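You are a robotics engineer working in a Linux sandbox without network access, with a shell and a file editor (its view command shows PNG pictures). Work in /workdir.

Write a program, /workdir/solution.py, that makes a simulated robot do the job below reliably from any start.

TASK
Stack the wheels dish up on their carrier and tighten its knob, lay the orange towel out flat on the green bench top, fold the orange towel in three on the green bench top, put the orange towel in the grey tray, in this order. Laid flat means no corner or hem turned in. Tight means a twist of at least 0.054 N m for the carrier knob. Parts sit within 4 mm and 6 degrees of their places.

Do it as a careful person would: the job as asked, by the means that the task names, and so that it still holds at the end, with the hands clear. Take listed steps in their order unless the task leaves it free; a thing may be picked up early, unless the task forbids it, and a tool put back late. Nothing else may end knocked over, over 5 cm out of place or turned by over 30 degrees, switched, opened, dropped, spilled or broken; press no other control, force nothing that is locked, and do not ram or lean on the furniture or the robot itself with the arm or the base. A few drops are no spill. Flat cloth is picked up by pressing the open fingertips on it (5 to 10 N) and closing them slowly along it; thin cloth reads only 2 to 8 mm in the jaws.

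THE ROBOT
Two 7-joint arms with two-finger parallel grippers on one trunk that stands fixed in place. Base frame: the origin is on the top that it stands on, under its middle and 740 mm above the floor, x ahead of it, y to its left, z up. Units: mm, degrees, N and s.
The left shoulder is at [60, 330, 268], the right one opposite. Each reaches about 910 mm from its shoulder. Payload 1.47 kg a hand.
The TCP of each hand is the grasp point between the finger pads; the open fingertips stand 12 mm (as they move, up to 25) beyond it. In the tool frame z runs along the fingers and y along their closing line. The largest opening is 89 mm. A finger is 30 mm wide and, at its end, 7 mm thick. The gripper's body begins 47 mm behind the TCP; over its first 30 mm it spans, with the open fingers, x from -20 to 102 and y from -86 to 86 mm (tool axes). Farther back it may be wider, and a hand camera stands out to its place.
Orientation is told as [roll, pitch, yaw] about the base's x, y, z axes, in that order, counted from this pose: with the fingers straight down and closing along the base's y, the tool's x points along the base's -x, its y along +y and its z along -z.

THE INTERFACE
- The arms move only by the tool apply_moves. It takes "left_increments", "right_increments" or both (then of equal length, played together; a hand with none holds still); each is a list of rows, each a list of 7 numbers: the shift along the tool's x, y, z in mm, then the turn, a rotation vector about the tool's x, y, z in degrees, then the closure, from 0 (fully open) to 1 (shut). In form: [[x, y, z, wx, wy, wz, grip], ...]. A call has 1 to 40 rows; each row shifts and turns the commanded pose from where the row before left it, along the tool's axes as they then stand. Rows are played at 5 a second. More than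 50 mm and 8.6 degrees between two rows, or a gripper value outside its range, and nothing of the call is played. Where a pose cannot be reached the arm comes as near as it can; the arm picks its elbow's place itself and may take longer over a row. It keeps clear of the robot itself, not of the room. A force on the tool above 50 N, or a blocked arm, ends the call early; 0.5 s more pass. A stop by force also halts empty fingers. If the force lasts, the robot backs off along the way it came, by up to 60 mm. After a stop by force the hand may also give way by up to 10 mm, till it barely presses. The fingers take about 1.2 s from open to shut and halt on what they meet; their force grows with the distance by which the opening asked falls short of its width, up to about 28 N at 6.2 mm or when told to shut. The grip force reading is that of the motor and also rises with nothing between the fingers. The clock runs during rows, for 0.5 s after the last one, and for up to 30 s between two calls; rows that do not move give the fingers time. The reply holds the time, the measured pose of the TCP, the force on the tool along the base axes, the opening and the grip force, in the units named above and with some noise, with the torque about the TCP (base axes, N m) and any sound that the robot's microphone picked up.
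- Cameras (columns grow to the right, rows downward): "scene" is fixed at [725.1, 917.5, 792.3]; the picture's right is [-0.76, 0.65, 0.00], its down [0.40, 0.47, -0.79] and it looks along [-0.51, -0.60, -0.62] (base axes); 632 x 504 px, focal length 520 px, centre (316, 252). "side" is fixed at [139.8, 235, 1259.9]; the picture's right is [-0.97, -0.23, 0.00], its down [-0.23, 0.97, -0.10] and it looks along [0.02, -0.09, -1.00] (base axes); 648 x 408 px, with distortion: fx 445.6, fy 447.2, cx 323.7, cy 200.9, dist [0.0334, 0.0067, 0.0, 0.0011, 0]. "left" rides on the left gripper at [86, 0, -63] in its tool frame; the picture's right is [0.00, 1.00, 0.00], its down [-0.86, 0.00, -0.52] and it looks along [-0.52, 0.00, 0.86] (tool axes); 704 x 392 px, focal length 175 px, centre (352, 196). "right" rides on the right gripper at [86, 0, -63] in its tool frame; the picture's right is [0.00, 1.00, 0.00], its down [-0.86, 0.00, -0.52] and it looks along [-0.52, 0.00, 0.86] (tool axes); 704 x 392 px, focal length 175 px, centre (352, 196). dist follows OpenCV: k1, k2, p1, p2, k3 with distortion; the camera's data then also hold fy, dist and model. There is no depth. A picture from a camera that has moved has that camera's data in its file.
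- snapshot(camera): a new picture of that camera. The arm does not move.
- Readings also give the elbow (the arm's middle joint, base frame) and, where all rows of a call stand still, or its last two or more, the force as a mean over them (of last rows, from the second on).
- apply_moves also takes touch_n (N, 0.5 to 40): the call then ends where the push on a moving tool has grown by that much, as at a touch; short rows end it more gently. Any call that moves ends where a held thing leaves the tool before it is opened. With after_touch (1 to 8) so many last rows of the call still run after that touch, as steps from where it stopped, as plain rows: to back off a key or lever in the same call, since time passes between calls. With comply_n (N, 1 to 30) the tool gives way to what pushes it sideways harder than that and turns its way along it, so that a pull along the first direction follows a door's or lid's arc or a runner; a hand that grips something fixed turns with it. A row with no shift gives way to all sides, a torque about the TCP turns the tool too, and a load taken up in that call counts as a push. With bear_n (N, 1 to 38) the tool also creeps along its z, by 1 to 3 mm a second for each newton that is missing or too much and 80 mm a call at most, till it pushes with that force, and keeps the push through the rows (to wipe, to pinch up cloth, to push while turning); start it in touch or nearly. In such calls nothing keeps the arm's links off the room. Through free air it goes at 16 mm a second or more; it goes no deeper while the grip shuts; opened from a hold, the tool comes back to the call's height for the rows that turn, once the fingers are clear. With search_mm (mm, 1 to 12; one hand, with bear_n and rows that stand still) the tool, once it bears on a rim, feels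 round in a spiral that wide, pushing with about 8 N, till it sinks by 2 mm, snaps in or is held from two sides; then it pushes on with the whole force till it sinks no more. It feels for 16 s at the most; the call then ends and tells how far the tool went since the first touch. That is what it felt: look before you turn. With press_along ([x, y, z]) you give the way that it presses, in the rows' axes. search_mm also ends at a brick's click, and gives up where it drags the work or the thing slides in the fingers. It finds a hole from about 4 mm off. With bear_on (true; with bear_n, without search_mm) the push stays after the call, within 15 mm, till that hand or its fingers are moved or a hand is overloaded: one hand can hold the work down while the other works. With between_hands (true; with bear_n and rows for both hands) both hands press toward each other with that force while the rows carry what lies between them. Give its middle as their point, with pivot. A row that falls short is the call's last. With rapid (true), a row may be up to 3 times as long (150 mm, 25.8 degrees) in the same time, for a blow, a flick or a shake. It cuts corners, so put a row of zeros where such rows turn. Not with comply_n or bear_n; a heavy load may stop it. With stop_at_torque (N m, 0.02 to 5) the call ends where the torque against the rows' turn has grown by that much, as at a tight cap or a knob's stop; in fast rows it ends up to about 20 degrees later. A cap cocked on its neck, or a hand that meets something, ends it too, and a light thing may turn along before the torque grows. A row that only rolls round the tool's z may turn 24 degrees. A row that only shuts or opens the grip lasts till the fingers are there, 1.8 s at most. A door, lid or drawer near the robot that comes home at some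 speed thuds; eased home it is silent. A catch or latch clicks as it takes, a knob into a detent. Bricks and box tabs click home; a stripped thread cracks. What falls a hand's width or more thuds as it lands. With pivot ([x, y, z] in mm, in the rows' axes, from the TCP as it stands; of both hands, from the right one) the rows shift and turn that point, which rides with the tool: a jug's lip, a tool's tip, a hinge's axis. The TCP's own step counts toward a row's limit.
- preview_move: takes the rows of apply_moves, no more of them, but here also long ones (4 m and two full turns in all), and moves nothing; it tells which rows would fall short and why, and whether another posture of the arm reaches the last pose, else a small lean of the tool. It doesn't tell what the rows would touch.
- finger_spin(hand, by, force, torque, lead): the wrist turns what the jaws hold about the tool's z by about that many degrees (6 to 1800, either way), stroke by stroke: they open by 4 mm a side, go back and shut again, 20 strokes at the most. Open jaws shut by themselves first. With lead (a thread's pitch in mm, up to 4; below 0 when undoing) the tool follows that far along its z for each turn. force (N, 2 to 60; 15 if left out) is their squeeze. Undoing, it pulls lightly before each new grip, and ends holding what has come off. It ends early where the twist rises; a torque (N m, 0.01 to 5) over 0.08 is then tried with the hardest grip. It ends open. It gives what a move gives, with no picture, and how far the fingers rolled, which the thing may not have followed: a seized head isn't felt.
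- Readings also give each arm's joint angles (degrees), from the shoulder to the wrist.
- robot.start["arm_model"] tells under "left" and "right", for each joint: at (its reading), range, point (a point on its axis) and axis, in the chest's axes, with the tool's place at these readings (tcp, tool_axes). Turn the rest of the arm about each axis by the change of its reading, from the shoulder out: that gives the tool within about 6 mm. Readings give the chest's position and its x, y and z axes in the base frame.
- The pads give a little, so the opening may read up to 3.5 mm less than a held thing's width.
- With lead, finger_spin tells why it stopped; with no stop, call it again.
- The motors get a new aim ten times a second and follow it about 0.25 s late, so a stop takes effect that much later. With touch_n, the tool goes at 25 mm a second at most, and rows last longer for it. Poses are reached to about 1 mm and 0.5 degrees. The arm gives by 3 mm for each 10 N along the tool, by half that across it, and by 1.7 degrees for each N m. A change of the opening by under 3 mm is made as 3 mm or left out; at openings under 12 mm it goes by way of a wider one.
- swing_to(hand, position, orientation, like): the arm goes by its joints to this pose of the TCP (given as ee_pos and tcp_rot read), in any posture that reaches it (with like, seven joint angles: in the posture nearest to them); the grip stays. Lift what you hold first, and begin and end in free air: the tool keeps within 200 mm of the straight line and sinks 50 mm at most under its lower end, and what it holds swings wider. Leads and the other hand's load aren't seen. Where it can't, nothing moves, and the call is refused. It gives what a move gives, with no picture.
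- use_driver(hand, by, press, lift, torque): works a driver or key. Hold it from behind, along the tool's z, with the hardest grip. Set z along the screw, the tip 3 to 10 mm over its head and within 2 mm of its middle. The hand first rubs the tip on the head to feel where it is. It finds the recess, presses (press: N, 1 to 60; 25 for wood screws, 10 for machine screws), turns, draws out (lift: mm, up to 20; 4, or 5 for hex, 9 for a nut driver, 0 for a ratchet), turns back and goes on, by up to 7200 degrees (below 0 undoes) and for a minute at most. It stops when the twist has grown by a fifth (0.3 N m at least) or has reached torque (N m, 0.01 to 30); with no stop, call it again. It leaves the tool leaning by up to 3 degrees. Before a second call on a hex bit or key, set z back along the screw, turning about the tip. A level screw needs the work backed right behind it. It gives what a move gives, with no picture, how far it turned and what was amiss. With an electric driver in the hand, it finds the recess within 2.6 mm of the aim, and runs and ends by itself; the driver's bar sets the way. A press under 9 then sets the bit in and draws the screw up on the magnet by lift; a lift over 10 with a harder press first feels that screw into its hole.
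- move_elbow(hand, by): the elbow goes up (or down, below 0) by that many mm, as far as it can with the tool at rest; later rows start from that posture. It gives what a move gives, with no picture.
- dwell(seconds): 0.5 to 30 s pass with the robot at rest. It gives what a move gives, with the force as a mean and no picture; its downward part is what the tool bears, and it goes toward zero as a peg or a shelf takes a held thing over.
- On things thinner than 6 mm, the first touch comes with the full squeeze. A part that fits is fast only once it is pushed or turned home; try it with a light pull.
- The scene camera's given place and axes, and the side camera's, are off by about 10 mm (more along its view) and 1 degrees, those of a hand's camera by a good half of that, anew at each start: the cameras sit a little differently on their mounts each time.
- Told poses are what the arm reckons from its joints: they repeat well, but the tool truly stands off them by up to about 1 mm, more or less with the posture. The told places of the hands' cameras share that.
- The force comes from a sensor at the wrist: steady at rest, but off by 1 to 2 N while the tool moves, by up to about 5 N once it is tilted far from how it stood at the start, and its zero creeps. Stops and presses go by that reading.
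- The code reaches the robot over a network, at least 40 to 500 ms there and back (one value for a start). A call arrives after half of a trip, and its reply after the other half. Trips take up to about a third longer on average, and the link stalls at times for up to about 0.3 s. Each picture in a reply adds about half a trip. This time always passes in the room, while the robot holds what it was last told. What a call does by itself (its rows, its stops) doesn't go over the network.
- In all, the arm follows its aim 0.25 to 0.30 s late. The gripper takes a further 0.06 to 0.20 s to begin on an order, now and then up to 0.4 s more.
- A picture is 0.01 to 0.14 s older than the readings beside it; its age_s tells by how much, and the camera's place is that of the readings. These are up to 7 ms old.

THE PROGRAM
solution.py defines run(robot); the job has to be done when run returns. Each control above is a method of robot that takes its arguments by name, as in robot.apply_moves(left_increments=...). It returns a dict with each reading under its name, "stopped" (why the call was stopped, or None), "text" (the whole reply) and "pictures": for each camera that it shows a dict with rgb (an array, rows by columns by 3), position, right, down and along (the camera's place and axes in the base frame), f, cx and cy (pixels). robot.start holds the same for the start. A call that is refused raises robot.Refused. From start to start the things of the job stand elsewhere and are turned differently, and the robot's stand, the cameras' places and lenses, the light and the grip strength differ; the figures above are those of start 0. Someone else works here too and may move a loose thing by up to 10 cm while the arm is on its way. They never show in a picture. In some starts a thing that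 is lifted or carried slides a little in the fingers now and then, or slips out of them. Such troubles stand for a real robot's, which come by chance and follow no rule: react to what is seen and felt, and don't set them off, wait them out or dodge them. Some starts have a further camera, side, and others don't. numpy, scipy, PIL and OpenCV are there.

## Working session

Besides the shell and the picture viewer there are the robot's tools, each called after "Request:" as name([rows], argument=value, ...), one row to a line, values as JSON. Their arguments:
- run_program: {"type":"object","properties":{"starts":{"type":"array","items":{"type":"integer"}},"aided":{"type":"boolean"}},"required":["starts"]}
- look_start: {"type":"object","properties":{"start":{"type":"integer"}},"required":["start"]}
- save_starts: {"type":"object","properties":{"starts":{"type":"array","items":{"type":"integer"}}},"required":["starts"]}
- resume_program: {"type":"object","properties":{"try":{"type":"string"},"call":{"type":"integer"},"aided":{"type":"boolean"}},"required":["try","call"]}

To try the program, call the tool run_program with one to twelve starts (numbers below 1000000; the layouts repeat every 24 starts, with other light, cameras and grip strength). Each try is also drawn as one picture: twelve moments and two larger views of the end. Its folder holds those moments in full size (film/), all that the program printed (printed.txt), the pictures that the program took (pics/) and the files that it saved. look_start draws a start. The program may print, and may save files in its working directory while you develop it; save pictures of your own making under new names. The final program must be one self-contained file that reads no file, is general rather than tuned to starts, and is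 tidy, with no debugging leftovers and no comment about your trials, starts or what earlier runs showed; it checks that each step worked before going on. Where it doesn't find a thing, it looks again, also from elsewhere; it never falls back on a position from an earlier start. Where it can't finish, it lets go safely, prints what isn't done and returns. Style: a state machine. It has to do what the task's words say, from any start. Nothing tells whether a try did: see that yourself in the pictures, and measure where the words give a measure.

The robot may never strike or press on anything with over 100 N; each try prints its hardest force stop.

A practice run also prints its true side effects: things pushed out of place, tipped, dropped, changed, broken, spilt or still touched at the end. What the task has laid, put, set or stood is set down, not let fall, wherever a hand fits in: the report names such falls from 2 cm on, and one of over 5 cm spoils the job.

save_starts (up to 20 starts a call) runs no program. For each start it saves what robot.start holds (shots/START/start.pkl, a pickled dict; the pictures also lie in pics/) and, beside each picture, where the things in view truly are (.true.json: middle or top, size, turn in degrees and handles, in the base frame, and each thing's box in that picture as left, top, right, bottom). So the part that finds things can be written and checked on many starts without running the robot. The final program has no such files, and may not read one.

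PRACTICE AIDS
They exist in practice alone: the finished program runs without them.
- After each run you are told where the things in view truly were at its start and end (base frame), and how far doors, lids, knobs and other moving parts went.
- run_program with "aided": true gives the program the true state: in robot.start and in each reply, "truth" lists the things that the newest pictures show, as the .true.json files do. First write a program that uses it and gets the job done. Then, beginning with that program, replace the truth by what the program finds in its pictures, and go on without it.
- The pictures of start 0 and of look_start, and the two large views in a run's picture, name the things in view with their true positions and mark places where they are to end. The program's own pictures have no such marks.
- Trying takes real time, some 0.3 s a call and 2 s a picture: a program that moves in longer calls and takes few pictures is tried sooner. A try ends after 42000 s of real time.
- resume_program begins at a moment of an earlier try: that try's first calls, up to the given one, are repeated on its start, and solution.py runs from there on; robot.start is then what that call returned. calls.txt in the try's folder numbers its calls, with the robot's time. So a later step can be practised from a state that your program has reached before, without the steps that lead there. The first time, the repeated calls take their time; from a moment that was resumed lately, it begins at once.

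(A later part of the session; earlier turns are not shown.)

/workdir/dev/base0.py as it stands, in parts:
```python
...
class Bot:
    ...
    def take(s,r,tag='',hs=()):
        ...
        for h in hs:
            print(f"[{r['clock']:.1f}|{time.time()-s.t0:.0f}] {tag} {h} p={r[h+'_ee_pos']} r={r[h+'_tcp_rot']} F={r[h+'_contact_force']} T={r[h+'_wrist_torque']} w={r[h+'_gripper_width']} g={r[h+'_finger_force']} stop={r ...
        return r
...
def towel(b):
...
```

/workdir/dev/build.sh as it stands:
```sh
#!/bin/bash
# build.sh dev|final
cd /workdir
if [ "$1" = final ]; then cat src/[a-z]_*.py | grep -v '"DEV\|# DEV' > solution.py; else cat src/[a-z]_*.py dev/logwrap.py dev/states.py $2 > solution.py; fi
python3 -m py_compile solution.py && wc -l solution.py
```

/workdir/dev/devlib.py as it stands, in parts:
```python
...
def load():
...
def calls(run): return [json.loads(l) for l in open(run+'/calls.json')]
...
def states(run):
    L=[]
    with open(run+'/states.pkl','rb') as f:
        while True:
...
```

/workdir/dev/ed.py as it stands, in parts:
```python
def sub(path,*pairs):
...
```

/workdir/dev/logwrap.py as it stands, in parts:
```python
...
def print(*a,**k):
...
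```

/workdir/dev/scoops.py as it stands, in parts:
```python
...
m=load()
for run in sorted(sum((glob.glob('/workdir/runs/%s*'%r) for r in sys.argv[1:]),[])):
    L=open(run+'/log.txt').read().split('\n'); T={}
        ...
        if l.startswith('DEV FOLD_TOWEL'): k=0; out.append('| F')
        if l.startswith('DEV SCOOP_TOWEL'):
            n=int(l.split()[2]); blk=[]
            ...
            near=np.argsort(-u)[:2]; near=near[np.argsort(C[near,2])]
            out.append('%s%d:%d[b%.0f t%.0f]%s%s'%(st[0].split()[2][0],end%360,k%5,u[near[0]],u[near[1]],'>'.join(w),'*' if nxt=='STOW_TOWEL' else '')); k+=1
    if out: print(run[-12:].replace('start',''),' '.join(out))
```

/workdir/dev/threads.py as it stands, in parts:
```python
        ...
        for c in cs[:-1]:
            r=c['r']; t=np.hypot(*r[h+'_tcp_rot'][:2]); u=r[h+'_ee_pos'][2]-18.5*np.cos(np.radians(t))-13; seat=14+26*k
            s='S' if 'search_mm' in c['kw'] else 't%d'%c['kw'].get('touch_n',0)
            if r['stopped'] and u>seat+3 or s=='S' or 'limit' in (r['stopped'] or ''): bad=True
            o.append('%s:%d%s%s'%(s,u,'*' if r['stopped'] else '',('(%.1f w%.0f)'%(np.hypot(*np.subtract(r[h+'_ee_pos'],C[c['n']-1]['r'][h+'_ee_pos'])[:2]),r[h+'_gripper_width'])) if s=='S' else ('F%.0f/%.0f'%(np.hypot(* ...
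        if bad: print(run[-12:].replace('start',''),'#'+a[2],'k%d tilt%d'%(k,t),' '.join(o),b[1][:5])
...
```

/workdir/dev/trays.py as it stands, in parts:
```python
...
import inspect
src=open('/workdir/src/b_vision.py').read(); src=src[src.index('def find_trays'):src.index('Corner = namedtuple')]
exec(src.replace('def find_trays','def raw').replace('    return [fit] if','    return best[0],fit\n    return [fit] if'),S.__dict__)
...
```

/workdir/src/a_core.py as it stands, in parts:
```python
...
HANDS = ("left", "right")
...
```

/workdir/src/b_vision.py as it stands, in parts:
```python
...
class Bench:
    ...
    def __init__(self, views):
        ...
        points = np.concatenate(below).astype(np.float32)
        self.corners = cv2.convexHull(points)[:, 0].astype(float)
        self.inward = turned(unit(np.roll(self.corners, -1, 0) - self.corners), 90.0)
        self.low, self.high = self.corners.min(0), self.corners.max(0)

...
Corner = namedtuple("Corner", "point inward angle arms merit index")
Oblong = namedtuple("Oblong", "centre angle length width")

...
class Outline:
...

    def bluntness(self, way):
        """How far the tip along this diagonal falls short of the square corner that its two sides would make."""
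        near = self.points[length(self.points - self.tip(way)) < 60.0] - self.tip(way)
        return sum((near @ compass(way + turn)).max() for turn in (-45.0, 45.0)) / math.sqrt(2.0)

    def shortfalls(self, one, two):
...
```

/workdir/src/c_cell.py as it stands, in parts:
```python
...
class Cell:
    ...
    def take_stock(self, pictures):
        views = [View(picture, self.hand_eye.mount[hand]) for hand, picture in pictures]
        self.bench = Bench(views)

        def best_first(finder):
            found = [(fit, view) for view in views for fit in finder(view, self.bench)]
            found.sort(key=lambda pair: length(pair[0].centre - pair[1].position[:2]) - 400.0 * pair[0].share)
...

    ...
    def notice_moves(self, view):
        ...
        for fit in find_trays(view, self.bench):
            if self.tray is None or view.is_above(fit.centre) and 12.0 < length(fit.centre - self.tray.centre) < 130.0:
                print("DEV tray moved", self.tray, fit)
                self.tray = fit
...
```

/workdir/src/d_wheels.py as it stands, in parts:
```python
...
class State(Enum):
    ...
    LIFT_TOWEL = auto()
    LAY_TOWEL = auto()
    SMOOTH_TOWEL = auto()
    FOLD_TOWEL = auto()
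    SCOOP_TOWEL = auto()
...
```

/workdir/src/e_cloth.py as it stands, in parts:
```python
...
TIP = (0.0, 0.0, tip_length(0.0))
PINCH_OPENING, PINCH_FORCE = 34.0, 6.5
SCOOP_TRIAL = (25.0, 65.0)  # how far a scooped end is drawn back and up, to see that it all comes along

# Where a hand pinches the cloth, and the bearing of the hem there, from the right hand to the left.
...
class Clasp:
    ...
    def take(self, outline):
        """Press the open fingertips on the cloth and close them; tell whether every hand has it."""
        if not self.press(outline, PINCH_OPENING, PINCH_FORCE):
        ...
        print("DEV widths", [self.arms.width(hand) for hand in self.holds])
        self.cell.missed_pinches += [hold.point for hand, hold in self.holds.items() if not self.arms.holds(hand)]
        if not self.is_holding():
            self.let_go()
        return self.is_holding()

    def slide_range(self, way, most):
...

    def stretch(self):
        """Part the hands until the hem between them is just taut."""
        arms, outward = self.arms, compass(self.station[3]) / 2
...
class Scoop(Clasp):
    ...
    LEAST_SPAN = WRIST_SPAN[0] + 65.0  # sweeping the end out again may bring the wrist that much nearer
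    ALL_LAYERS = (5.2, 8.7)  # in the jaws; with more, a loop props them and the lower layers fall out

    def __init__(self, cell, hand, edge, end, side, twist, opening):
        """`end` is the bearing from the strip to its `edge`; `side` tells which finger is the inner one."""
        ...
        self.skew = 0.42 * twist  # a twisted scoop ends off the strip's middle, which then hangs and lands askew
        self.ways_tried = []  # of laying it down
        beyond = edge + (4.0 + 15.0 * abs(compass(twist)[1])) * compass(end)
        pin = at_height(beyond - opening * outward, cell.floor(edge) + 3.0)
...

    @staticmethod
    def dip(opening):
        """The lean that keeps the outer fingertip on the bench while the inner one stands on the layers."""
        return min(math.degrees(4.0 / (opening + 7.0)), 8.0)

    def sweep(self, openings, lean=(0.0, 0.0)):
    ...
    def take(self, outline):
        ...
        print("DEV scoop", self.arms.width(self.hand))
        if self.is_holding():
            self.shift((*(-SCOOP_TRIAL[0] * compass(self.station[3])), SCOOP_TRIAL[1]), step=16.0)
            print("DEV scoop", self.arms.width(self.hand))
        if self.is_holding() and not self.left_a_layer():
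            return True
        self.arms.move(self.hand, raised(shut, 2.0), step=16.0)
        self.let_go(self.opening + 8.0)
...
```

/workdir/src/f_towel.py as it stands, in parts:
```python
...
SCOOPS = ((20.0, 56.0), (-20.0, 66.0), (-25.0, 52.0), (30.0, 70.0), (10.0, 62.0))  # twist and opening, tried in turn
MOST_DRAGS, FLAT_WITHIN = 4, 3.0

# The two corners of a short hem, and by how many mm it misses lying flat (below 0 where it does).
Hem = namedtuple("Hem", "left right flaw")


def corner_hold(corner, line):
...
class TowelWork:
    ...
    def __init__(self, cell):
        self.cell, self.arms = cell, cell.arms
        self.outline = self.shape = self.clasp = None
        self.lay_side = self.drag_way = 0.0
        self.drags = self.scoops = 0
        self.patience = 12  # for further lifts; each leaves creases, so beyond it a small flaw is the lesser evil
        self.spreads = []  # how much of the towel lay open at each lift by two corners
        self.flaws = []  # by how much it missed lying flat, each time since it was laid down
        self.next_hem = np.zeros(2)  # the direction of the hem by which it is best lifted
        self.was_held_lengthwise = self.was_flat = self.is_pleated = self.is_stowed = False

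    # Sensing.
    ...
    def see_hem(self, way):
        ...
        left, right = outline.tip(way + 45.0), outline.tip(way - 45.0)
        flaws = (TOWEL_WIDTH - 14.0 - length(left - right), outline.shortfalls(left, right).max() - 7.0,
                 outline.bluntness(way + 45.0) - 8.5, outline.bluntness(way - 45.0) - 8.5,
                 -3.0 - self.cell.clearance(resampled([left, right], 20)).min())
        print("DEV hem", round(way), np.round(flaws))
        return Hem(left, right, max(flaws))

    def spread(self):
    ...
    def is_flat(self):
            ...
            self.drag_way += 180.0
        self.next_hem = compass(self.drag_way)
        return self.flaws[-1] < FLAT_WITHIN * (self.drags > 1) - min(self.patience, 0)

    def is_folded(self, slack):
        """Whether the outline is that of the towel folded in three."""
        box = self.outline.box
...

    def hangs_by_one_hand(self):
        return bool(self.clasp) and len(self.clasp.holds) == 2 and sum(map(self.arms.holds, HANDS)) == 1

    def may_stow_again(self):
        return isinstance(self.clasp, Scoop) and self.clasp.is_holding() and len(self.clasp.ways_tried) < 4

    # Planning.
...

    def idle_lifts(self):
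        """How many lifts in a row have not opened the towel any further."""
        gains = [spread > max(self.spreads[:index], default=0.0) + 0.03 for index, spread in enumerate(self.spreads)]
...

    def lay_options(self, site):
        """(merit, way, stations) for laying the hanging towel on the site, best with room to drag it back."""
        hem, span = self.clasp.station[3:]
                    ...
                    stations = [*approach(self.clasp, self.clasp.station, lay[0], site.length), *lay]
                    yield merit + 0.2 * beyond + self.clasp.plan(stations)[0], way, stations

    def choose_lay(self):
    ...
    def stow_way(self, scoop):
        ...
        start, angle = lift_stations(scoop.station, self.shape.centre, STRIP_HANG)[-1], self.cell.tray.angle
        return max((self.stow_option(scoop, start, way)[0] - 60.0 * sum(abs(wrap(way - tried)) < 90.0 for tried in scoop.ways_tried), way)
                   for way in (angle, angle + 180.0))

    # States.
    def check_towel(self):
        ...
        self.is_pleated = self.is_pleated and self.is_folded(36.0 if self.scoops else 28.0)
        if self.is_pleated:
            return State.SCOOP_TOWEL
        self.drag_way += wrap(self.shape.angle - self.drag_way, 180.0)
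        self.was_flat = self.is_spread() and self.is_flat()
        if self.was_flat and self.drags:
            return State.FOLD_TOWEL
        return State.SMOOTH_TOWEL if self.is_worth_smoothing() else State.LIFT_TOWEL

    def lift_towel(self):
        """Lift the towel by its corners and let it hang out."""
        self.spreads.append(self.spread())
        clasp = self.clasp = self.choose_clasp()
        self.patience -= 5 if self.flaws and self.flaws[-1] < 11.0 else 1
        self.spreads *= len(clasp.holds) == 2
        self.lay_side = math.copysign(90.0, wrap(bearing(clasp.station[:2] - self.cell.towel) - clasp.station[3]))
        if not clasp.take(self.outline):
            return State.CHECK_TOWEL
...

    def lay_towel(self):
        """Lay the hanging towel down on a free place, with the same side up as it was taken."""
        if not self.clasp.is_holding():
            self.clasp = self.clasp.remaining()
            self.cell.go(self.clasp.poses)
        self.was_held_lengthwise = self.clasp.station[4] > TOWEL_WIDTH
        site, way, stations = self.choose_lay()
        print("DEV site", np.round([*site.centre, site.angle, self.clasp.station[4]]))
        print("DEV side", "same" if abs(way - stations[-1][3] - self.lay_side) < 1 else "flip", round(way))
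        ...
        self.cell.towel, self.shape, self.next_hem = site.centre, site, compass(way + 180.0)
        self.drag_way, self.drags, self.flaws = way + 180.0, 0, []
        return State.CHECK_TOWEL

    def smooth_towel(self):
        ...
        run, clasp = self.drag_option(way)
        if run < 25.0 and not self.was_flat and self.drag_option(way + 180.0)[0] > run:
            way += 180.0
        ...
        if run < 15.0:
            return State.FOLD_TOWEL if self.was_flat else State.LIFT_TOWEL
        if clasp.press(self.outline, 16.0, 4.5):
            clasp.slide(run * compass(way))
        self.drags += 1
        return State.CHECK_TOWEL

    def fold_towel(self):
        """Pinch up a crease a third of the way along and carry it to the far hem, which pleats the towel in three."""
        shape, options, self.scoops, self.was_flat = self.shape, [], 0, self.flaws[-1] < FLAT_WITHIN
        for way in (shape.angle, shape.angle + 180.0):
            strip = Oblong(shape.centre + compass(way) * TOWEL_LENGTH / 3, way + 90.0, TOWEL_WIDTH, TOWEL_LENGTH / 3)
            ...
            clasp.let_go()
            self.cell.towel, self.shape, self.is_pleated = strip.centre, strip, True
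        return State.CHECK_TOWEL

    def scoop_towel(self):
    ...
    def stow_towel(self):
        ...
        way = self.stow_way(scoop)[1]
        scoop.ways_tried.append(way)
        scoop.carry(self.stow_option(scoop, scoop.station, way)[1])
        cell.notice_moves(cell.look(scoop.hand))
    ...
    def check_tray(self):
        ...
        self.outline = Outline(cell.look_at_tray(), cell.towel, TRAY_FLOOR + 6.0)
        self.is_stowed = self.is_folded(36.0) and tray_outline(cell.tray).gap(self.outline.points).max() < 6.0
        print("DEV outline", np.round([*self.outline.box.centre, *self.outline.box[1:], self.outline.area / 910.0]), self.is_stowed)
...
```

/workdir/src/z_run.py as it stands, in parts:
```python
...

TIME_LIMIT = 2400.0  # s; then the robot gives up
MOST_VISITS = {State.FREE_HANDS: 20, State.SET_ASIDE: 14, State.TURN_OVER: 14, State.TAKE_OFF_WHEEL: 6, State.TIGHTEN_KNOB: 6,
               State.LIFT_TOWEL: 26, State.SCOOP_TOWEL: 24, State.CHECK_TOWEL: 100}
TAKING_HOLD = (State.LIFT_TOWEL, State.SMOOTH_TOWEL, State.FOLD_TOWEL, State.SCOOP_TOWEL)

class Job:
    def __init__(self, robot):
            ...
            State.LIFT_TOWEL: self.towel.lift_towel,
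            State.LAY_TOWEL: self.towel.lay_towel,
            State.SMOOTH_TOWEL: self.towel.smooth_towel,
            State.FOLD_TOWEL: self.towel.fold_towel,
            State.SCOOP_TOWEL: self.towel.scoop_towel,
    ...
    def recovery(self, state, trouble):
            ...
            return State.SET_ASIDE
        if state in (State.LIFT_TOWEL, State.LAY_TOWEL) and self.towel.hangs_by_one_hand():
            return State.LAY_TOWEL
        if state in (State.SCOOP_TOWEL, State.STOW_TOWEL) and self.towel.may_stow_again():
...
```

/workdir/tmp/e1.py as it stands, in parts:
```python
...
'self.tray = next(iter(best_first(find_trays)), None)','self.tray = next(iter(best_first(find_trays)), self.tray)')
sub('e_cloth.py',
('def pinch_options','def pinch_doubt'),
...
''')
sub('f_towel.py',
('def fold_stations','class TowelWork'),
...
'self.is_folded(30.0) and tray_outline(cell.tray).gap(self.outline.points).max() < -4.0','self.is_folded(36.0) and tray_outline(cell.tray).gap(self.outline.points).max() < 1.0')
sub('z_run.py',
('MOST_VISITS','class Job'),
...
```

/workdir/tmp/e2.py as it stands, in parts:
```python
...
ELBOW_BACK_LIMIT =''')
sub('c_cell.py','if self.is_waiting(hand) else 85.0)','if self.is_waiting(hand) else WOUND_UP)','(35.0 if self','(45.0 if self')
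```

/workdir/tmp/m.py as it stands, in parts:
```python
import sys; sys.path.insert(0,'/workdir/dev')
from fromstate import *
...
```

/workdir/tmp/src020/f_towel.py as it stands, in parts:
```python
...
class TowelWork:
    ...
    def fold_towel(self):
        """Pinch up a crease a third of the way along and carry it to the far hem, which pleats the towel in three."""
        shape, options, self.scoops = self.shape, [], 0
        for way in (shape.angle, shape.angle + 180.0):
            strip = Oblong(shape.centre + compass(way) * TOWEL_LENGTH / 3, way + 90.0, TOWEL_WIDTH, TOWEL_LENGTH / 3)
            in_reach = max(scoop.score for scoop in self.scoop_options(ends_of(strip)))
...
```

```bash
cd /workdir; cat > dev/share.py <<'E'
"""each scoop: where the load lies between the fingers before the sweep, and the widths"""
import sys,re; sys.path.insert(0,'/workdir/dev')
from devlib import *
m=load(); rows=[]
for run in sorted(sum((glob.glob('/workdir/runs/%s*'%r) for r in sys.argv[1:]),[])):
    if not os.path.exists(run+'/states.pkl'): continue
    S=states(run); C={c['n']:c for c in calls(run)}
    for s,nx in zip(S,S[1:]):
        if s['state']!='SCOOP_TOWEL' or not nx['towel']['clasp'] or len(nx['towel']['clasp'])<3 or 'side' not in nx['towel']['clasp'][2]: continue
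        sc=nx['towel']['clasp'][2]; h=sc['hand'][1]; side=sc['side'][1]; op=sc['opening'][1]
        cs=[C[n] for n in range(s['n']+1,nx['n']+1) if h+'_ee_pos' in C[n]['r']]
        k=[i for i,c in enumerate(cs) if c['r'][h+'_gripper_width']<16 and i and cs[i-1]['r'][h+'_gripper_width']>40]
        if not k: continue
        k=k[0]; air=[c for c in cs[:k] if c['r'][h+'_ee_pos'][2]>60][-1]['r']; pre=cs[k-1]['r']; post=cs[k]['r']
        A=m.Rotation.from_euler('xyz',pre[h+'_tcp_rot'],degrees=True).as_matrix()*[-1,1,-1]; inner=A[:,1]*side
        F=np.subtract(pre[h+'_contact_force'],air[h+'_contact_force']); T=np.subtract(pre[h+'_wrist_torque'],air[h+'_wrist_torque'])*1000
        Tt=T-np.cross(A[:,2]*22,F); at=np.cross([0,0,1],Tt)/max(F[2],1)
        A2=m.Rotation.from_euler('xyz',post[h+'_tcp_rot'],degrees=True).as_matrix()*[-1,1,-1]
        zs=[(np.array(pre[h+'_ee_pos'])+A@[0,sg*side*(op/2+3.5),m.tip_length(op)])[2] for sg in (1,-1)]
        tw=m.SCOOPS[(nx['towel']['scoops'][1]-1)%5][0]
        rows.append((post[h+'_gripper_width'],'%s #%d %s op%d tw%d F%.1f at%+.0f(%+.2f) zin %.1f zout %.1f  Fz_end %.1f %s'%(run[-12:].replace('start',''),cs[k]['n'],h[0],op,tw,F[2],at@inner,(at@inner)/(op/2+3.5),*zs,post[h+'_contact_force'][2]-air[h+'_contact_force'][2],'*' if nx['state']=='STOW_TOWEL' else '')))
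for w,l in sorted(rows): print(w,l)
E
python3 dev/share.py 031 023
```

```text
4.0 031_201 #387 r op70 tw30 F5.6 at-31(-0.81) zin 2.8 zout -1.1  Fz_end 3.7 
4.3 023_104 #410 r op70 tw30 F7.1 at-4(-0.11) zin 6.9 zout 3.6  Fz_end 6.1 
4.4 031_201 #399 r op62 tw10 F5.6 at-26(-0.76) zin 2.4 zout -1.2  Fz_end 4.8 
4.8 031_201 #354 r op56 tw20 F5.0 at-12(-0.37) zin 2.3 zout -1.3  Fz_end 4.0 
4.8 031_203 #342 r op52 tw-25 F6.9 at-0(-0.00) zin 3.1 zout -0.4  Fz_end 4.5 
5.1 031_203 #330 r op66 tw-20 F7.6 at-11(-0.30) zin 3.6 zout 0.1  Fz_end 8.7 
5.2 031_201 #412 r op56 tw20 F5.8 at-18(-0.58) zin 2.5 zout -1.2  Fz_end 4.8 
5.2 031_201 #424 r op66 tw-20 F6.4 at-39(-1.06) zin 2.6 zout -0.6  Fz_end 5.5 
5.2 031_201 #448 r op70 tw30 F5.7 at-27(-0.70) zin 3.0 zout -0.9  Fz_end 5.3 
5.3 031_196 #605 r op56 tw20 F5.9 at-25(-0.81) zin 3.2 zout -0.3  Fz_end 4.0 
5.6 031_194 #233 r op56 tw20 F6.0 at-25(-0.80) zin 4.0 zout 0.3  Fz_end 5.0 
5.6 031_201 #435 r op52 tw-25 F5.8 at-30(-1.00) zin 3.1 zout -0.4  Fz_end 4.8 
5.9 /023_97 #276 r op56 tw20 F4.6 at-29(-0.92) zin 3.4 zout -0.1  Fz_end 5.2 *
5.9 023_104 #389 l op52 tw-25 F5.8 at-22(-0.76) zin 7.9 zout 4.2  Fz_end 3.5 *
5.9 031_192 #703 l op70 tw30 F5.3 at-2(-0.05) zin 3.7 zout 0.0  Fz_end 4.9 *
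6.4 031_201 #461 r op62 tw10 F6.3 at-35(-1.01) zin 2.9 zout -0.3  Fz_end 5.2 *
6.5 031_197 #267 l op56 tw20 F6.3 at-17(-0.55) zin 3.0 zout -0.6  Fz_end 4.3 
6.5 031_203 #364 r op62 tw10 F6.3 at-8(-0.24) zin 3.2 zout -0.2  Fz_end 4.6 
6.7 031_202 #536 r op66 tw-20 F6.5 at-28(-0.77) zin 6.9 zout 3.6  Fz_end 3.2 *
6.8 023_106 #234 r op56 tw20 F5.6 at-28(-0.90) zin 3.7 zout 0.2  Fz_end 5.5 *
6.8 031_193 #580 r op52 tw-25 F5.5 at-36(-1.23) zin 4.0 zout 0.4  Fz_end 4.3 *
6.8 031_195 #227 r op56 tw20 F5.6 at-12(-0.38) zin 3.0 zout -0.6  Fz_end 4.6 *
6.8 031_197 #284 l op66 tw-20 F6.1 at-32(-0.86) zin 2.7 zout -1.1  Fz_end 4.7 *
6.8 031_199 #645 r op56 tw20 F5.2 at-36(-1.15) zin 3.5 zout -0.1  Fz_end 3.9 *
6.8 031_203 #317 r op56 tw20 F7.0 at-24(-0.75) zin 3.4 zout -0.2  Fz_end 4.9 
7.0 023_102 #242 r op56 tw20 F5.6 at-24(-0.76) zin 3.4 zout -0.2  Fz_end 4.6 *
7.0 031_200 #261 r op66 tw-20 F5.7 at-5(-0.13) zin 4.2 zout 0.7  Fz_end 4.5 *
7.1 023_121 #288 r op66 tw-20 F4.9 at-41(-1.12) zin 3.0 zout -0.5  Fz_end 4.5 *
7.2 023_104 #369 r op66 tw-20 F5.3 at-12(-0.33) zin 3.3 zout -0.0  Fz_end 5.8 *
7.3 023_105 #258 r op56 tw20 F6.7 at-20(-0.63) zin 3.1 zout -0.6  Fz_end 4.1 *
7.3 023_109 #267 r op52 tw-25 F5.6 at-6(-0.20) zin 2.6 zout -1.1  Fz_end 5.9 *
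7.3 031_199 #427 r op56 tw20 F6.2 at-7(-0.23) zin 3.1 zout -0.6  Fz_end 6.5 *
7.6 023_104 #422 r op62 tw10 F6.4 at-12(-0.34) zin 6.9 zout 3.5  Fz_end 5.4 *
7.6 023_115 #304 r op66 tw-20 F6.1 at-27(-0.74) zin 3.9 zout 0.2  Fz_end 5.4 *
7.6 031_202 #506 r op56 tw20 F4.8 at-39(-1.24) zin 4.0 zout -0.1  Fz_end 4.7 *
7.7 031_198 #312 r op56 tw20 F5.9 at-25(-0.80) zin 3.1 zout -0.4  Fz_end 4.8 *
8.4 031_194 #255 r op52 tw-25 F6.0 at-18(-0.60) zin 3.9 zout 0.3  Fz_end 4.4 *
8.8 031_201 #376 r op52 tw-25 F7.2 at-29(-0.97) zin 3.5 zout -0.4  Fz_end 2.5 
9.1 023_109 #244 r op56 tw20 F6.4 at-13(-0.40) zin 2.3 zout -1.2  Fz_end 5.3 
9.5 031_193 #569 r op66 tw-20 F6.5 at-0(-0.01) zin 4.1 zout 0.6  Fz_end 5.9 
9.7 031_203 #353 r op70 tw30 F5.8 at-20(-0.52) zin 3.5 zout -0.2  Fz_end 5.3 
9.9 031_192 #670 l op56 tw20 F5.9 at-8(-0.26) zin 3.7 zout -0.1  Fz_end 4.6 
10.0 031_201 #366 r op66 tw-20 F8.1 at-34(-0.92) zin 2.8 zout -0.4  Fz_end 6.2 
10.2 031_200 #250 r op56 tw20 F6.6 at-33(-1.04) zin 4.2 zout 0.7  Fz_end 5.6 
10.4 023_121 #278 r op56 tw20 F5.0 at-15(-0.48) zin 3.4 zout -0.2  Fz_end 4.4 
11.6 031_194 #244 r op66 tw-20 F5.9 at-21(-0.58) zin 4.4 zout 0.6  Fz_end 3.7 
11.9 031_193 #557 r op56 tw20 F5.5 at-4(-0.12) zin 3.7 zout 0.3  Fz_end 4.4 
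12.1 031_192 #692 l op52 tw-25 F5.6 at-17(-0.57) zin 3.6 zout -0.1  Fz_end 3.8 
12.4 023_104 #358 r op56 tw20 F4.7 at-32(-1.02) zin 3.4 zout -0.1  Fz_end 3.3 
12.4 023_115 #293 r op56 tw20 F6.0 at-20(-0.63) zin 4.2 zout 0.4  Fz_end 4.9 
12.4 031_192 #681 l op66 tw-20 F6.1 at-6(-0.17) zin 3.2 zout -0.3  Fz_end 3.9 
13.3 023_109 #255 r op66 tw-20 F5.9 at-23(-0.62) zin 2.7 zout -0.8  Fz_end 5.3 
```

```bash
cd /workdir; python3 dev/show.py 031_start202 324 334 lrj | cut -c1-330; grep -n -A8 "LAY_TOWEL 326" runs/031_start202/log.txt | cut -c1-200; python3 dev/rs.py 031_start203 | tr ' ' '\n' | grep -A2 -E "LIFT_TOWEL#(447|729)" | tr '\n' ' '
```

```text
324 t=838 move_e hand=left by=250 |l [310.4 88.4 284.1] [0 0 -150] w2.1 J[18 -28 22 132 10 74 65] E[-34 340 550] |r [161.8 1.7 283.8] [0 0 30] w3.1 J[53 -27 16 132 8 74 -145] E[-4 -391 552]  left hand out of reach, approached as far as the arm can: row 1
325 t=840 apply_ left=7 right=7 |l [269.7 123.2 390.1] [0 0 -150] w2.1 J[18 -36 17 120 10 94 63] E[-71 356 534] |r [121.5 36.8 390.8] [0 0 55] w3.1 J[60 -20 16 110 6 90 -160] E[21 -370 560]  
326 t=844 apply_ left=31 right=31 touch_n=2.0 |l [298.2 139.5 390.4] [0 0 -150] w2.1 J[16 -33 15 119 8 93 60] E[-57 351 541] |r [92.9 20.0 390.9] [0 0 55] w3.1 J[62 -25 17 113 7 91 -158] E[10 -390 555] stopped in row 13 (right hand): the force on the tool changed by as mu 
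327 t=850 apply_ left=2 right=2 |l [267.5 152.5 404.6] [0 0 -138] w2.1 J[14 -39 15 120 10 98 70] E[-85 352 527] |r [95.2 -6.0 404.6] [-0 -0 43] w3.1 J[59 -29 17 114 8 94 -148] E[-3 -406 549]  
328 t=852 move_e hand=left by=250 |l [267.9 152.4 405.7] [0 0 -138] w2.1 J[29 -37 7 120 4 97 77] E[-62 390 533] |r [95.4 -6.3 404.7] [-0 -0 43] w3.1 J[59 -29 17 114 8 94 -148] E[-3 -407 549]  left hand out of reach, approached as far as the arm can: row 1
329 t=853 apply_ left=2 right=2 |l [234.0 162.4 404.7] [0 0 -125] w2.1 J[27 -44 9 123 6 100 90] E[-91 397 516] |r [100.3 -29.5 404.2] [0 0 55] w3.1 J[62 -32 13 116 7 96 -161] E[-3 -425 543]  
330 t=854 move_e hand=left by=250 |l [234.1 162.3 405.0] [0 0 -125] w2.1 J[27 -44 9 123 6 100 90] E[-90 397 516] |r [100.1 -29.2 404.5] [0 0 55] w3.1 J[62 -32 13 116 7 96 -161] E[-3 -425 543]  left hand out of reach, approached as far as the arm can: row 1
331 t=856 apply_ left=1 right=1 |l [216.1 164.6 404.5] [0 -0 -119] w2.1 J[25 -47 11 124 8 102 95] E[-105 397 506] |r [104.5 -38.8 405.0] [0 0 49] w3.1 J[61 -34 13 117 7 96 -156] E[-10 -430 540]  
332 t=857 move_e hand=left by=250 |l [216.2 164.5 404.7] [0 -0 -119] w2.1 J[25 -47 11 124 8 102 95] E[-105 397 507] |r [104.5 -39.1 404.6] [0 0 49] w3.1 J[61 -34 13 117 7 96 -157] E[-10 -431 539]  left hand out of reach, approached as far as the arm can: row 1
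333 t=859 dwell seconds=1.0 |l [216.2 164.5 404.7] [0 -0 -119] w2.1 J[25 -47 11 124 8 102 95] E[-105 397 507] |r [104.5 -39.1 404.6] [0 0 49] w3.1 J[61 -34 13 117 7 96 -157] E[-10 -431 539]  
334 t=861 apply_ left=3 right=3 touch_n=5.0 |l [215.9 165.1 390.0] [0 -0 -119] w2.1 J[25 -48 11 127 8 100 95] E[-110 399 503] |r [104.8 -38.9 389.7] [0 0 49] w3.1 J[61 -35 13 120 8 94 -157] E[-11 -434 538]  
133:DEV LAY_TOWEL 326 844.2 4 [312.30764384 -75.31386315]
134-DEV site [250. 165.  40. 234.]
135-DEV side same 40
136-DEV carry -18.2 [381. 275.   4. 130. 234.]
137-LAY_TOWEL: there is no room for the elbow
138-DEV FREE_HANDS 332 857.2 4 [312.30764384 -75.31386315]
139-DEV SURVEY 341 887.9 4 [312.30764384 -75.31386315]
140-DEV CHECK_TOWEL 349 899.9 4 [311.54492855 -74.99726187]
141-DEV outline [122.  21.  57. 343. 105.  30.] True
LIFT_TOWEL#447 LAY_TOWEL#460 FREE_HANDS#466 -- LIFT_TOWEL#729 LAY_TOWEL#737 FREE_HANDS#738 
```

```bash
cd /workdir; python3 dev/show.py 031_start203 459 466 lrj | cut -c1-250; grep -A4 -E "LAY_TOWEL (460|737)" runs/031_start203/log.txt | cut -c1-120;  python3 dev/show.py 031_start203 735 739 lrj | cut -c1-420
```

```text
459 t=965 apply_ left=10 right=10 |l [417.9 -197.3 390.1] [16 6 -154] w3.2 J[54 21 5 69 -6 74 84] E[147 205 524] |r [263.0 -287.9 388.3] [-22 -16 -151] w4.4 J[25 -33 -18 119 6 115 -13] E[-42 -395 540]  
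460 t=967 apply_ left=21 right=21 touch_n=2.0 |l [428.8 -191.9 389.1] [16 6 -154] w3.2 J[53 21 4 68 -5 74 82] E[150 205 523] |r [251.9 -293.6 388.0] [-22 -16 -151] w4.4 J[24 -36 -18 120 6 115 -13] E[-52 -398 535] stopped in row 6 (left hand): the for
461 t=973 apply_ left=7 right=7 |l [459.2 -216.0 402.8] [26 9 -134] w3.2 J[59 24 -1 66 -14 68 105] E[147 188 514] |r [320.4 -365.7 404.8] [-4 -4 -136] w4.4 J[28 -37 -22 116 -12 105 -34] E[-52 -413 531]  
462 t=974 move_e hand=right by=250 |l [459.2 -215.8 402.9] [26 9 -134] w3.2 J[59 24 -1 66 -14 68 105] E[147 188 515] |r [320.5 -365.5 404.6] [-5 -4 -136] w4.4 J[18 -35 -15 116 -8 104 -40] E[-57 -382 537]  right hand out of reach, approached as far as
463 t=979 apply_ left=18 right=18 |l [277.3 -62.1 192.4] [0 -0 -130] w3.2 J[56 -2 5 125 0 56 111] E[80 292 563] |r [152.1 -215.4 190.2] [-12 -24 -128] w4.4 J[30 -43 9 157 10 92 -16] E[-83 -404 518]  
464 t=980 move_e hand=right by=250 |l [277.6 -62.2 192.4] [0 -0 -130] w3.2 J[56 -2 5 125 0 56 111] E[80 292 563] |r [152.5 -215.5 190.7] [-12 -24 -128] w4.4 J[30 -43 9 157 10 92 -17] E[-83 -404 518]  right hand out of reach, approached as far as the 
465 t=981 apply_ left=1 right=1 |l [266.4 -52.9 178.0] [0 -0 -130] w3.2 J[56 -3 6 129 0 54 112] E[75 298 564] |r [138.4 -205.7 176.8] [-7 -21 -129] w4.4 J[33 -49 14 162 13 88 -12] E[-104 -423 498]  
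466 t=982 move_e hand=right by=250 |l [266.3 -52.9 177.8] [0 -0 -130] w3.2 J[56 -3 6 129 0 54 112] E[76 298 564] |r [138.5 -205.7 176.7] [-7 -21 -129] w4.4 J[33 -49 14 162 13 88 -12] E[-104 -423 498]  right hand out of reach, approached as far as the
DEV LAY_TOWEL 460 966.7 4 [248.88094162 114.53629539]
DEV site [ 245. -170.  -40.  209.]
DEV side same 140
DEV carry -2.1 [114. -60.   4.  50. 209.]
LAY_TOWEL: there is no room for the elbow
--
DEV LAY_TOWEL 737 1652.7 4 [248.74626983 114.88949047]
DEV site [310. -90.  40. 153.]
DEV side same 40
DEV carry -2.1 [426.   7.   4. 130. 153.]
LAY_TOWEL: an arm fell short
735 t=1646 apply_ left=5 right=5 |l [200.7 -43.2 27.5] [-0 -0 -17] w3.6 J[58 10 10 144 -4 26 -125] E[105 238 548] |r [338.0 -109.0 27.1] [-0 -0 141] w2.5 J[-12 6 48 153 -10 24 85] E[130 -305 556]  
736 t=1651 apply_ left=19 right=19 |l [247.8 -127.0 391.0] [-0 0 -27] w3.6 J[54 5 14 84 -1 91 -138] E[94 261 556] |r [376.4 -197.7 390.9] [-11 -5 154] w2.1 J[-16 -31 21 117 23 91 30] E[-39 -281 544]  
737 t=1653 apply_ left=36 right=36 touch_n=2.0 |l [242.1 -124.5 390.2] [-0 0 -27] w3.6 J[54 4 14 86 -1 90 -138] E[91 265 557] |r [381.7 -200.4 390.3] [-11 -5 154] w2.1 J[-16 -30 21 117 22 91 30] E[-35 -283 546] stopped in row 4 (left hand): the force on the tool changed by as much 
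738 t=1663 apply_ left=25 right=25 |l [87.6 -181.0 360.5] [-5 10 -25] w3.6 J[61 9 23 86 8 87 -122] E[87 240 550] |r [196.2 -298.5 352.7] [29 -22 124] w2.1 J[-20 -37 18 128 6 124 43] E[-64 -267 531]  left hand out of reach, approached as far as the arm can: row 20 (row 20: the arm would meet the other arm; short by 4.0 mm and 0.0 degrees)
739 t=1665 dwell seconds=1.0 |l [87.8 -181.1 360.4] [-5 10 -25] w3.6 J[61 9 23 86 8 87 -122] E[87 240 550] |r [196.2 -298.5 353.0] [29 -22 124] w2.1 J[-20 -37 18 128 6 124 43] E[-64 -267 531]  
```

```bash
cd /workdir; cat dev/ed.py; cp -r src tmp/src_031; cat > tmp/ed1.py <<'E'
import sys; sys.path.insert(0,'/workdir/dev')
from ed import sub
sub('b_vision.py',
'''        self.corners = cv2.convexHull(points)[:, 0].astype(float)
''','''        hull = cv2.convexHull(points)
        self.corners, self.area = hull[:, 0].astype(float), cv2.contourArea(hull)
''',
'''    def bluntness(self, way):
        """How far the tip along this diagonal falls short of the square corner that its two sides would make."""
        near = self.points[length(self.points - self.tip(way)) < 60.0] - self.tip(way)
        return sum((near @ compass(way + turn)).max() for turn in (-45.0, 45.0)) / math.sqrt(2.0)
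''','''    def square_tip(self, way):
        """The square corner that the two sides would make along this diagonal, and how far the cloth falls short of it."""
        tip, sides = self.tip(way), compass(way + np.array([-45.0, 45.0]))
        lack = ((self.points[length(self.points - tip) < 60.0] - tip) @ sides.T).max(0) @ sides
        return Tip(tip + lack, way, lack @ compass(way))
''',
'''Oblong = namedtuple("Oblong"''','''Tip = namedtuple("Tip", "point way bluntness")
Oblong = namedtuple("Oblong"''')
sub('c_cell.py',
'''        self.bench = Bench(views)
''','''        bench = Bench(views)
        if self.bench is None or bench.area > 0.97 * self.bench.area:
            self.bench = bench
''',
'''            if self.tray is None or view.is_above(fit.centre) and 12.0 < length(fit.centre - self.tray.centre) < 130.0:
''','''            if self.tray is None or (view.is_above(fit.centre) and fit.share > 0.62
                                     and 12.0 < length(fit.centre - self.tray.centre) < 130.0):
''')
sub('d_wheels.py','''    LAY_TOWEL = auto()
    SMOOTH_TOWEL = auto()
''','''    REGAIN_TOWEL = auto()
    LAY_TOWEL = auto()
    SMOOTH_TOWEL = auto()
    BRUSH_CORNER = auto()
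''')
sub('e_cloth.py',
'''PINCH_OPENING, PINCH_FORCE = 34.0, 6.5
''','''PINCH_OPENING, PINCH_FORCE = 34.0, 6.5
FIRM_PINCH = 1.8  # in the jaws; with less, they have only the tip of a bend, which slips out
''',
'''tell whether every hand has it."""''','''tell whether every hand has it firmly."""''',
'''        self.cell.missed_pinches += [hold.point for hand, hold in self.holds.items() if not self.arms.holds(hand)]
        if not self.is_holding():
            self.let_go()
        return self.is_holding()
''','''        misses = [hold.point for hand, hold in self.holds.items() if self.arms.width(hand) < FIRM_PINCH]
        if misses:
            self.cell.missed_pinches += misses
            self.let_go()
        return not misses
''',
'''    def stretch(self):
''','''    def brush(self, by):
        """Skim the fingertips over the cloth, which turns a raised flap over, and press its crease flat."""
        self.shift((0.0, 0.0, 3.0), (*by, 3.0), (*by, 0.5), step=4.0)
        self.bear_down(6.0)
        self.arms.rest(2.0)
        self.shift((0.0, 0.0, 70.0), step=20.0)

    def stretch(self):
''',
'''    ALL_LAYERS = (5.2, 8.7)  # in the jaws; with more, a loop props them and the lower layers fall out
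''','''    ALL_LAYERS = (5.2, 8.7)  # in the jaws; with more, a loop props them and the lower layers fall out
    SETTLING = 0.55  # by which the jaws close further once the layers hang
''',
'''        self.ways_tried = []  # of laying it down
''','''        self.step_down = 2.8 if cell.floor(edge) else 4.0  # to the outer fingertip, which must not drag the tray
''',
'''    @staticmethod
    def dip(opening):
        """The lean that keeps the outer fingertip on the bench while the inner one stands on the layers."""
        return min(math.degrees(4.0 / (opening + 7.0)), 8.0)
''','''    def dip(self, opening):
        """The lean that keeps the outer fingertip on the bench while the inner one stands on the layers."""
        return min(math.degrees(self.step_down / (opening + 7.0)), 8.0)
''',
'''        if self.is_holding():
            self.shift((*(-SCOOP_TRIAL[0] * compass(self.station[3])), SCOOP_TRIAL[1]), step=16.0)
            print("DEV scoop", self.arms.width(self.hand))
        if self.is_holding() and not self.left_a_layer():
            return True
''','''        if self.is_holding() and self.arms.width(self.hand) > self.ALL_LAYERS[0] + self.SETTLING:
            self.shift((*(-SCOOP_TRIAL[0] * compass(self.station[3])), SCOOP_TRIAL[1]), step=16.0)
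            print("DEV scoop", self.arms.width(self.hand))
            if self.is_holding() and not self.left_a_layer():
                return True
''')
sub('f_towel.py',
'''MOST_DRAGS, FLAT_WITHIN = 4, 3.0

# The two corners of a short hem, and by how many mm it misses lying flat (below 0 where it does).
Hem = namedtuple("Hem", "left right flaw")
''','''MOST_DRAGS, FLAT_WITHIN = 4, 3.0
ROUNDING = 8.5  # the bluntness that even a flat corner may show

# The two corners of a short hem, the blunter one, and by how many mm the hem misses lying flat (below 0 where it does).
Hem = namedtuple("Hem", "left right blunter flaw")
''',
'''        self.outline = self.shape = self.clasp = None
        self.lay_side = self.drag_way = 0.0
        self.drags = self.scoops = 0
        self.patience = 12  # for further lifts; each leaves creases, so beyond it a small flaw is the lesser evil
''','''        self.outline = self.shape = self.clasp = self.hung_hem = None
        self.lay_side = self.lay_way = self.drag_way = 0.0
        self.drags = self.brushes = self.scoops = 0
        self.leeway = -15.0  # grows with each lift of the open towel: lifts crease it, till a small flaw is the lesser evil
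        self.ways_tried = []  # of laying down what the hands hold
''',
'''        self.was_held_lengthwise = self.was_flat = self.is_pleated = self.is_stowed = False
''','''        self.hems_curl = self.was_held_lengthwise = self.lies_flat = self.was_flat = self.is_pleated = self.is_stowed = False
''',
'''        flaws = (TOWEL_WIDTH - 14.0 - length(left - right), outline.shortfalls(left, right).max() - 7.0,
                 outline.bluntness(way + 45.0) - 8.5, outline.bluntness(way - 45.0) - 8.5,
                 -3.0 - self.cell.clearance(resampled([left, right], 20)).min())
        print("DEV hem", round(way), np.round(flaws))
        return Hem(left, right, max(flaws))
''','''        blunter = max(outline.square_tip(way + 45.0), outline.square_tip(way - 45.0), key=lambda tip: tip.bluntness)
        flaws = (TOWEL_WIDTH - 14.0 - length(left - right), outline.shortfalls(left, right).max() - 7.0,
                 blunter.bluntness - ROUNDING, -3.0 - self.cell.clearance(resampled([left, right], 20)).min())
        print("DEV hem", round(way), np.round(flaws), round(blunter.way))
        return Hem(left, right, blunter, max(flaws))
''',
'''        self.next_hem = compass(self.drag_way)
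        return self.flaws[-1] < FLAT_WITHIN * (self.drags > 1) - min(self.patience, 0)
''','''        self.next_hem = compass(self.drag_way)
        self.hems_curl = side_flaw > max(ahead.flaw, behind.flaw) + FLAT_WITHIN
        self.hung_hem = min(ahead, behind, key=lambda hem: hem.left @ compass(self.lay_way) + hem.right @ compass(self.lay_way))
        return self.flaws[-1] < FLAT_WITHIN * (self.drags > 1) + max(self.leeway, 0.0)
''',
'''    def hangs_by_one_hand(self):
        return bool(self.clasp) and len(self.clasp.holds) == 2 and sum(map(self.arms.holds, HANDS)) == 1

    def may_stow_again(self):
        return isinstance(self.clasp, Scoop) and self.clasp.is_holding() and len(self.clasp.ways_tried) < 4
''','''    def lies_in_tray(self):
        return self.cell.tray is not None and tray_outline(self.cell.tray).gap(self.outline.points).max() < 6.0

    def may_lay_again(self):
        return any(map(self.arms.holds, HANDS)) and len(self.ways_tried) < 4

    def may_stow_again(self):
        return self.may_lay_again() and self.clasp.is_holding()
''',
'''    def idle_lifts(self):
''','''    def is_worth_brushing(self):
        """Whether a corner has stayed turned in though it hung and then trailed in a drag."""
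        return (self.is_spread() and self.drags > 0 and not self.brushes
                and self.hung_hem.blunter.bluntness > ROUNDING + FLAT_WITHIN)

    def idle_lifts(self):
''',
'''                    yield merit + 0.2 * beyond + self.clasp.plan(stations)[0], way, stations
''','''                    yield merit + 0.2 * beyond + self.clasp.plan(stations)[0] - self.doubt_of(way), way, stations
''',
'''    def lay_options(self, site):
''','''    def doubt_of(self, way):
        """What speaks against laying the towel down along a way that has failed."""
        return 60.0 * sum(abs(wrap(way - tried)) < 15.0 for tried in self.ways_tried)

    def lay_options(self, site):
''',
'''        return max((self.stow_option(scoop, start, way)[0] - 60.0 * sum(abs(wrap(way - tried)) < 90.0 for tried in scoop.ways_tried), way)
                   for way in (angle, angle + 180.0))
''','''        return max((self.stow_option(scoop, start, way)[0] - self.doubt_of(way), way) for way in (angle, angle + 180.0))
''',
'''        if self.is_pleated:
            return State.SCOOP_TOWEL
        self.drag_way += wrap(self.shape.angle - self.drag_way, 180.0)
        self.was_flat = self.is_spread() and self.is_flat()
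        if self.was_flat and self.drags:
            return State.FOLD_TOWEL
''','''        self.is_stowed, self.ways_tried = self.is_pleated and self.lies_in_tray(), []
        if self.is_pleated:
            return State.DONE if self.is_stowed else State.SCOOP_TOWEL
        self.drag_way += wrap(self.shape.angle - self.drag_way, 180.0)
        self.lies_flat = self.is_spread() and self.is_flat()
        if self.lies_flat and self.drags:
            return State.FOLD_TOWEL
        if self.is_worth_brushing():
            return State.BRUSH_CORNER
''',
'''        """Lift the towel by its corners and let it hang out."""
        self.spreads.append(self.spread())
        clasp = self.clasp = self.choose_clasp()
        self.patience -= 5 if self.flaws and self.flaws[-1] < 11.0 else 1
        self.spreads *= len(clasp.holds) == 2
        self.lay_side = math.copysign(90.0, wrap(bearing(clasp.station[:2] - self.cell.towel) - clasp.station[3]))
''','''        """Lift the towel by its corners and let it hang out. It is to land the same side up, unless its
        hems curl up or a corner that no brushing reached is tucked under."""
        has_collapsed = self.spread() < max(self.spreads, default=0.0) - 0.2
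        self.spreads = self.spreads * (not has_collapsed) + [self.spread()]
        clasp = self.clasp = self.choose_clasp()
        self.spreads *= len(clasp.holds) == 2
        self.lay_side = math.copysign(90.0, wrap(bearing(clasp.station[:2] - self.cell.towel) - clasp.station[3]))
        if self.is_spread():
            self.leeway += 12.0 if self.was_flat else 3.0
            if self.drags and self.hems_curl or self.brushes and self.hung_hem.blunter.bluntness > ROUNDING + FLAT_WITHIN:
                print("DEV flip")
                self.lay_side *= -1.0
''',
'''    def lay_towel(self):
        """Lay the hanging towel down on a free place, with the same side up as it was taken."""
        if not self.clasp.is_holding():
            self.clasp = self.clasp.remaining()
            self.cell.go(self.clasp.poses)
        self.was_held_lengthwise = self.clasp.station[4] > TOWEL_WIDTH
        site, way, stations = self.choose_lay()
''','''    def regain_towel(self):
        """Go on from where the hands stand; one that has lost the towel goes to wait at the side."""
        self.clasp = self.clasp.remaining()
        if len(self.clasp.holds) == 1:
            self.cell.go(self.clasp.poses)
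        return State.LAY_TOWEL

    def lay_towel(self):
        """Lay the hanging towel down on a free place."""
        self.was_held_lengthwise = self.clasp.station[4] > TOWEL_WIDTH
        site, way, stations = self.choose_lay()
        self.ways_tried.append(way)
''',
'''        self.drag_way, self.drags, self.flaws = way + 180.0, 0, []
''','''        self.lay_way, self.drag_way, self.drags, self.brushes, self.flaws = way, way + 180.0, 0, 0, []
''',
'''        if run < 25.0 and not self.was_flat and''','''        if run < 25.0 and not self.lies_flat and''',
'''            return State.FOLD_TOWEL if self.was_flat else State.LIFT_TOWEL
''','''            self.drags += 1
            return State.FOLD_TOWEL if self.lies_flat else State.BRUSH_CORNER if self.is_worth_brushing() else State.LIFT_TOWEL
''',
'''    def fold_towel(self):
''','''    def brush_corner(self):
        """Brush outward over a corner that is turned in, with one hand's shut fingers."""
        corner, outward, bluntness = self.hung_hem.blunter
        run = bluntness + 20.0
        hold = Hold(corner - (bluntness + run) * compass(outward), outward + 90.0)
        clasp = max((plan_clasp(self.cell, {hand: hold}, [run * compass(outward)]) for hand in HANDS), key=lambda clasp: clasp.score)
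        self.brushes += 1
        print("DEV brush", corner.round(), round(bluntness), round(clasp.score), clasp.slide_range(outward, run + 5.0))
        if clasp.score > -70.0 and clasp.slide_range(outward, run + 5.0) >= run and clasp.press(self.outline, 0.0, 3.0):
            clasp.brush(run * compass(outward))
            self.flaws = []
        return State.CHECK_TOWEL

    def fold_towel(self):
''',
'''        shape, options, self.scoops, self.was_flat = self.shape, [], 0, self.flaws[-1] < FLAT_WITHIN
''','''        shape, options, self.scoops = self.shape, [], 0
        self.was_flat = self.was_flat or self.flaws[-1] < FLAT_WITHIN
''',
'''            self.cell.towel, self.shape, self.is_pleated = strip.centre, strip, True
''','''            self.cell.towel, self.shape, self.is_pleated = strip.centre, strip, True
            self.leeway, self.drags = max(self.leeway, 0.0), 0
''',
'''        scoop.ways_tried.append(way)
''','''        self.ways_tried.append(way)
''',
'''self.is_folded(36.0) and tray_outline(cell.tray).gap(self.outline.points).max() < 6.0''','''self.is_folded(36.0) and self.lies_in_tray()''')
sub('z_run.py',
'TIME_LIMIT = 2400.0','TIME_LIMIT = 3000.0',
'''State.LIFT_TOWEL: 26, State.SCOOP_TOWEL: 24, State.CHECK_TOWEL: 100}''','''State.LIFT_TOWEL: 36, State.LAY_TOWEL: 60, State.SMOOTH_TOWEL: 60, State.SCOOP_TOWEL: 30, State.CHECK_TOWEL: 150}''',
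'''State.SMOOTH_TOWEL, State.FOLD_TOWEL, State.SCOOP''','''State.SMOOTH_TOWEL, State.BRUSH_CORNER, State.FOLD_TOWEL, State.SCOOP''',
'''            State.LAY_TOWEL: self.towel.lay_towel,
            State.SMOOTH_TOWEL: self.towel.smooth_towel,
''','''            State.REGAIN_TOWEL: self.towel.regain_towel,
            State.LAY_TOWEL: self.towel.lay_towel,
            State.SMOOTH_TOWEL: self.towel.smooth_towel,
            State.BRUSH_CORNER: self.towel.brush_corner,
''',
''' and self.towel.hangs_by_one_hand():
            return State.LAY_TOWEL''',''' and self.towel.may_lay_again():
            return State.REGAIN_TOWEL''')
E
python3 tmp/ed1.py; grep -n "tray moved" runs/0[23][13]_*/log.txt | sed -E 's/Fit\(centre=array//g; s/np.float64//g; s/([0-9]\.[0-9]{2})[0-9]+/\1/g' | cut -c6-250
```

```text
def sub(path,*pairs):
    p='/workdir/src/'+path; s=open(p).read()
    for a,b in zip(pairs[::2],pairs[1::2]):
        if isinstance(a,tuple):
            i=s.index(a[0]); j=s.index(a[1],i+1) if a[1] else len(s); s=s[:i]+b+s[j:]
        else:
            assert s.count(a)==1,(s.count(a),a); s=s.replace(a,b)
    open(p,'w').write(s)
023_start104/log.txt:204:DEV tray moved ([ 335.35, -382.69]), angle=(-5.28), grown=(-1.50), share=(1.0)) ([ 309.26 , -384.13]), angle=(-5.58), grown=(-1.69), share=(0.98))
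023_start104/log.txt:216:DEV tray moved ([ 309.26 , -384.13]), angle=(-5.58), grown=(-1.69), share=(0.98)) ([ 282.69, -385.90]), angle=(-5.60), grown=(-1.99), share=(0.67))
023_start114/log.txt:48:DEV tray moved ([ 262.84, -126.97]), angle=(3.50), grown=(1.24), share=(0.97)) ([ 259.19, -139.77]), angle=(3.19), grown=(2.33), share=(0.71))
023_start114/log.txt:61:DEV tray moved ([ 259.19, -139.77]), angle=(3.19), grown=(2.33), share=(0.71)) ([ 264.49, -128.02]), angle=(3.71), grown=(-1.49), share=(0.57))
031_start202/log.txt:265:DEV tray moved ([ 304.44, -614.30]), angle=(20.96), grown=(-3.53), share=(1.0)) ([ 353.27, -611.15]), angle=(22.34), grown=(-0.87), share=(0.72))
031_start203/log.txt:276:DEV tray moved ([ 220.06, -612.10 ]), angle=(-22.58), grown=(-3.24), share=(0.82)) ([ 208.17, -614.20]), angle=(-24.66), grown=(3.08), share=(0.55))
031_start203/log.txt:287:DEV tray moved ([ 208.17, -614.20]), angle=(-24.66), grown=(3.08), share=(0.55)) ([ 226.29, -612.35]), angle=(-22.66), grown=(-6.34), share=(0.71))
```

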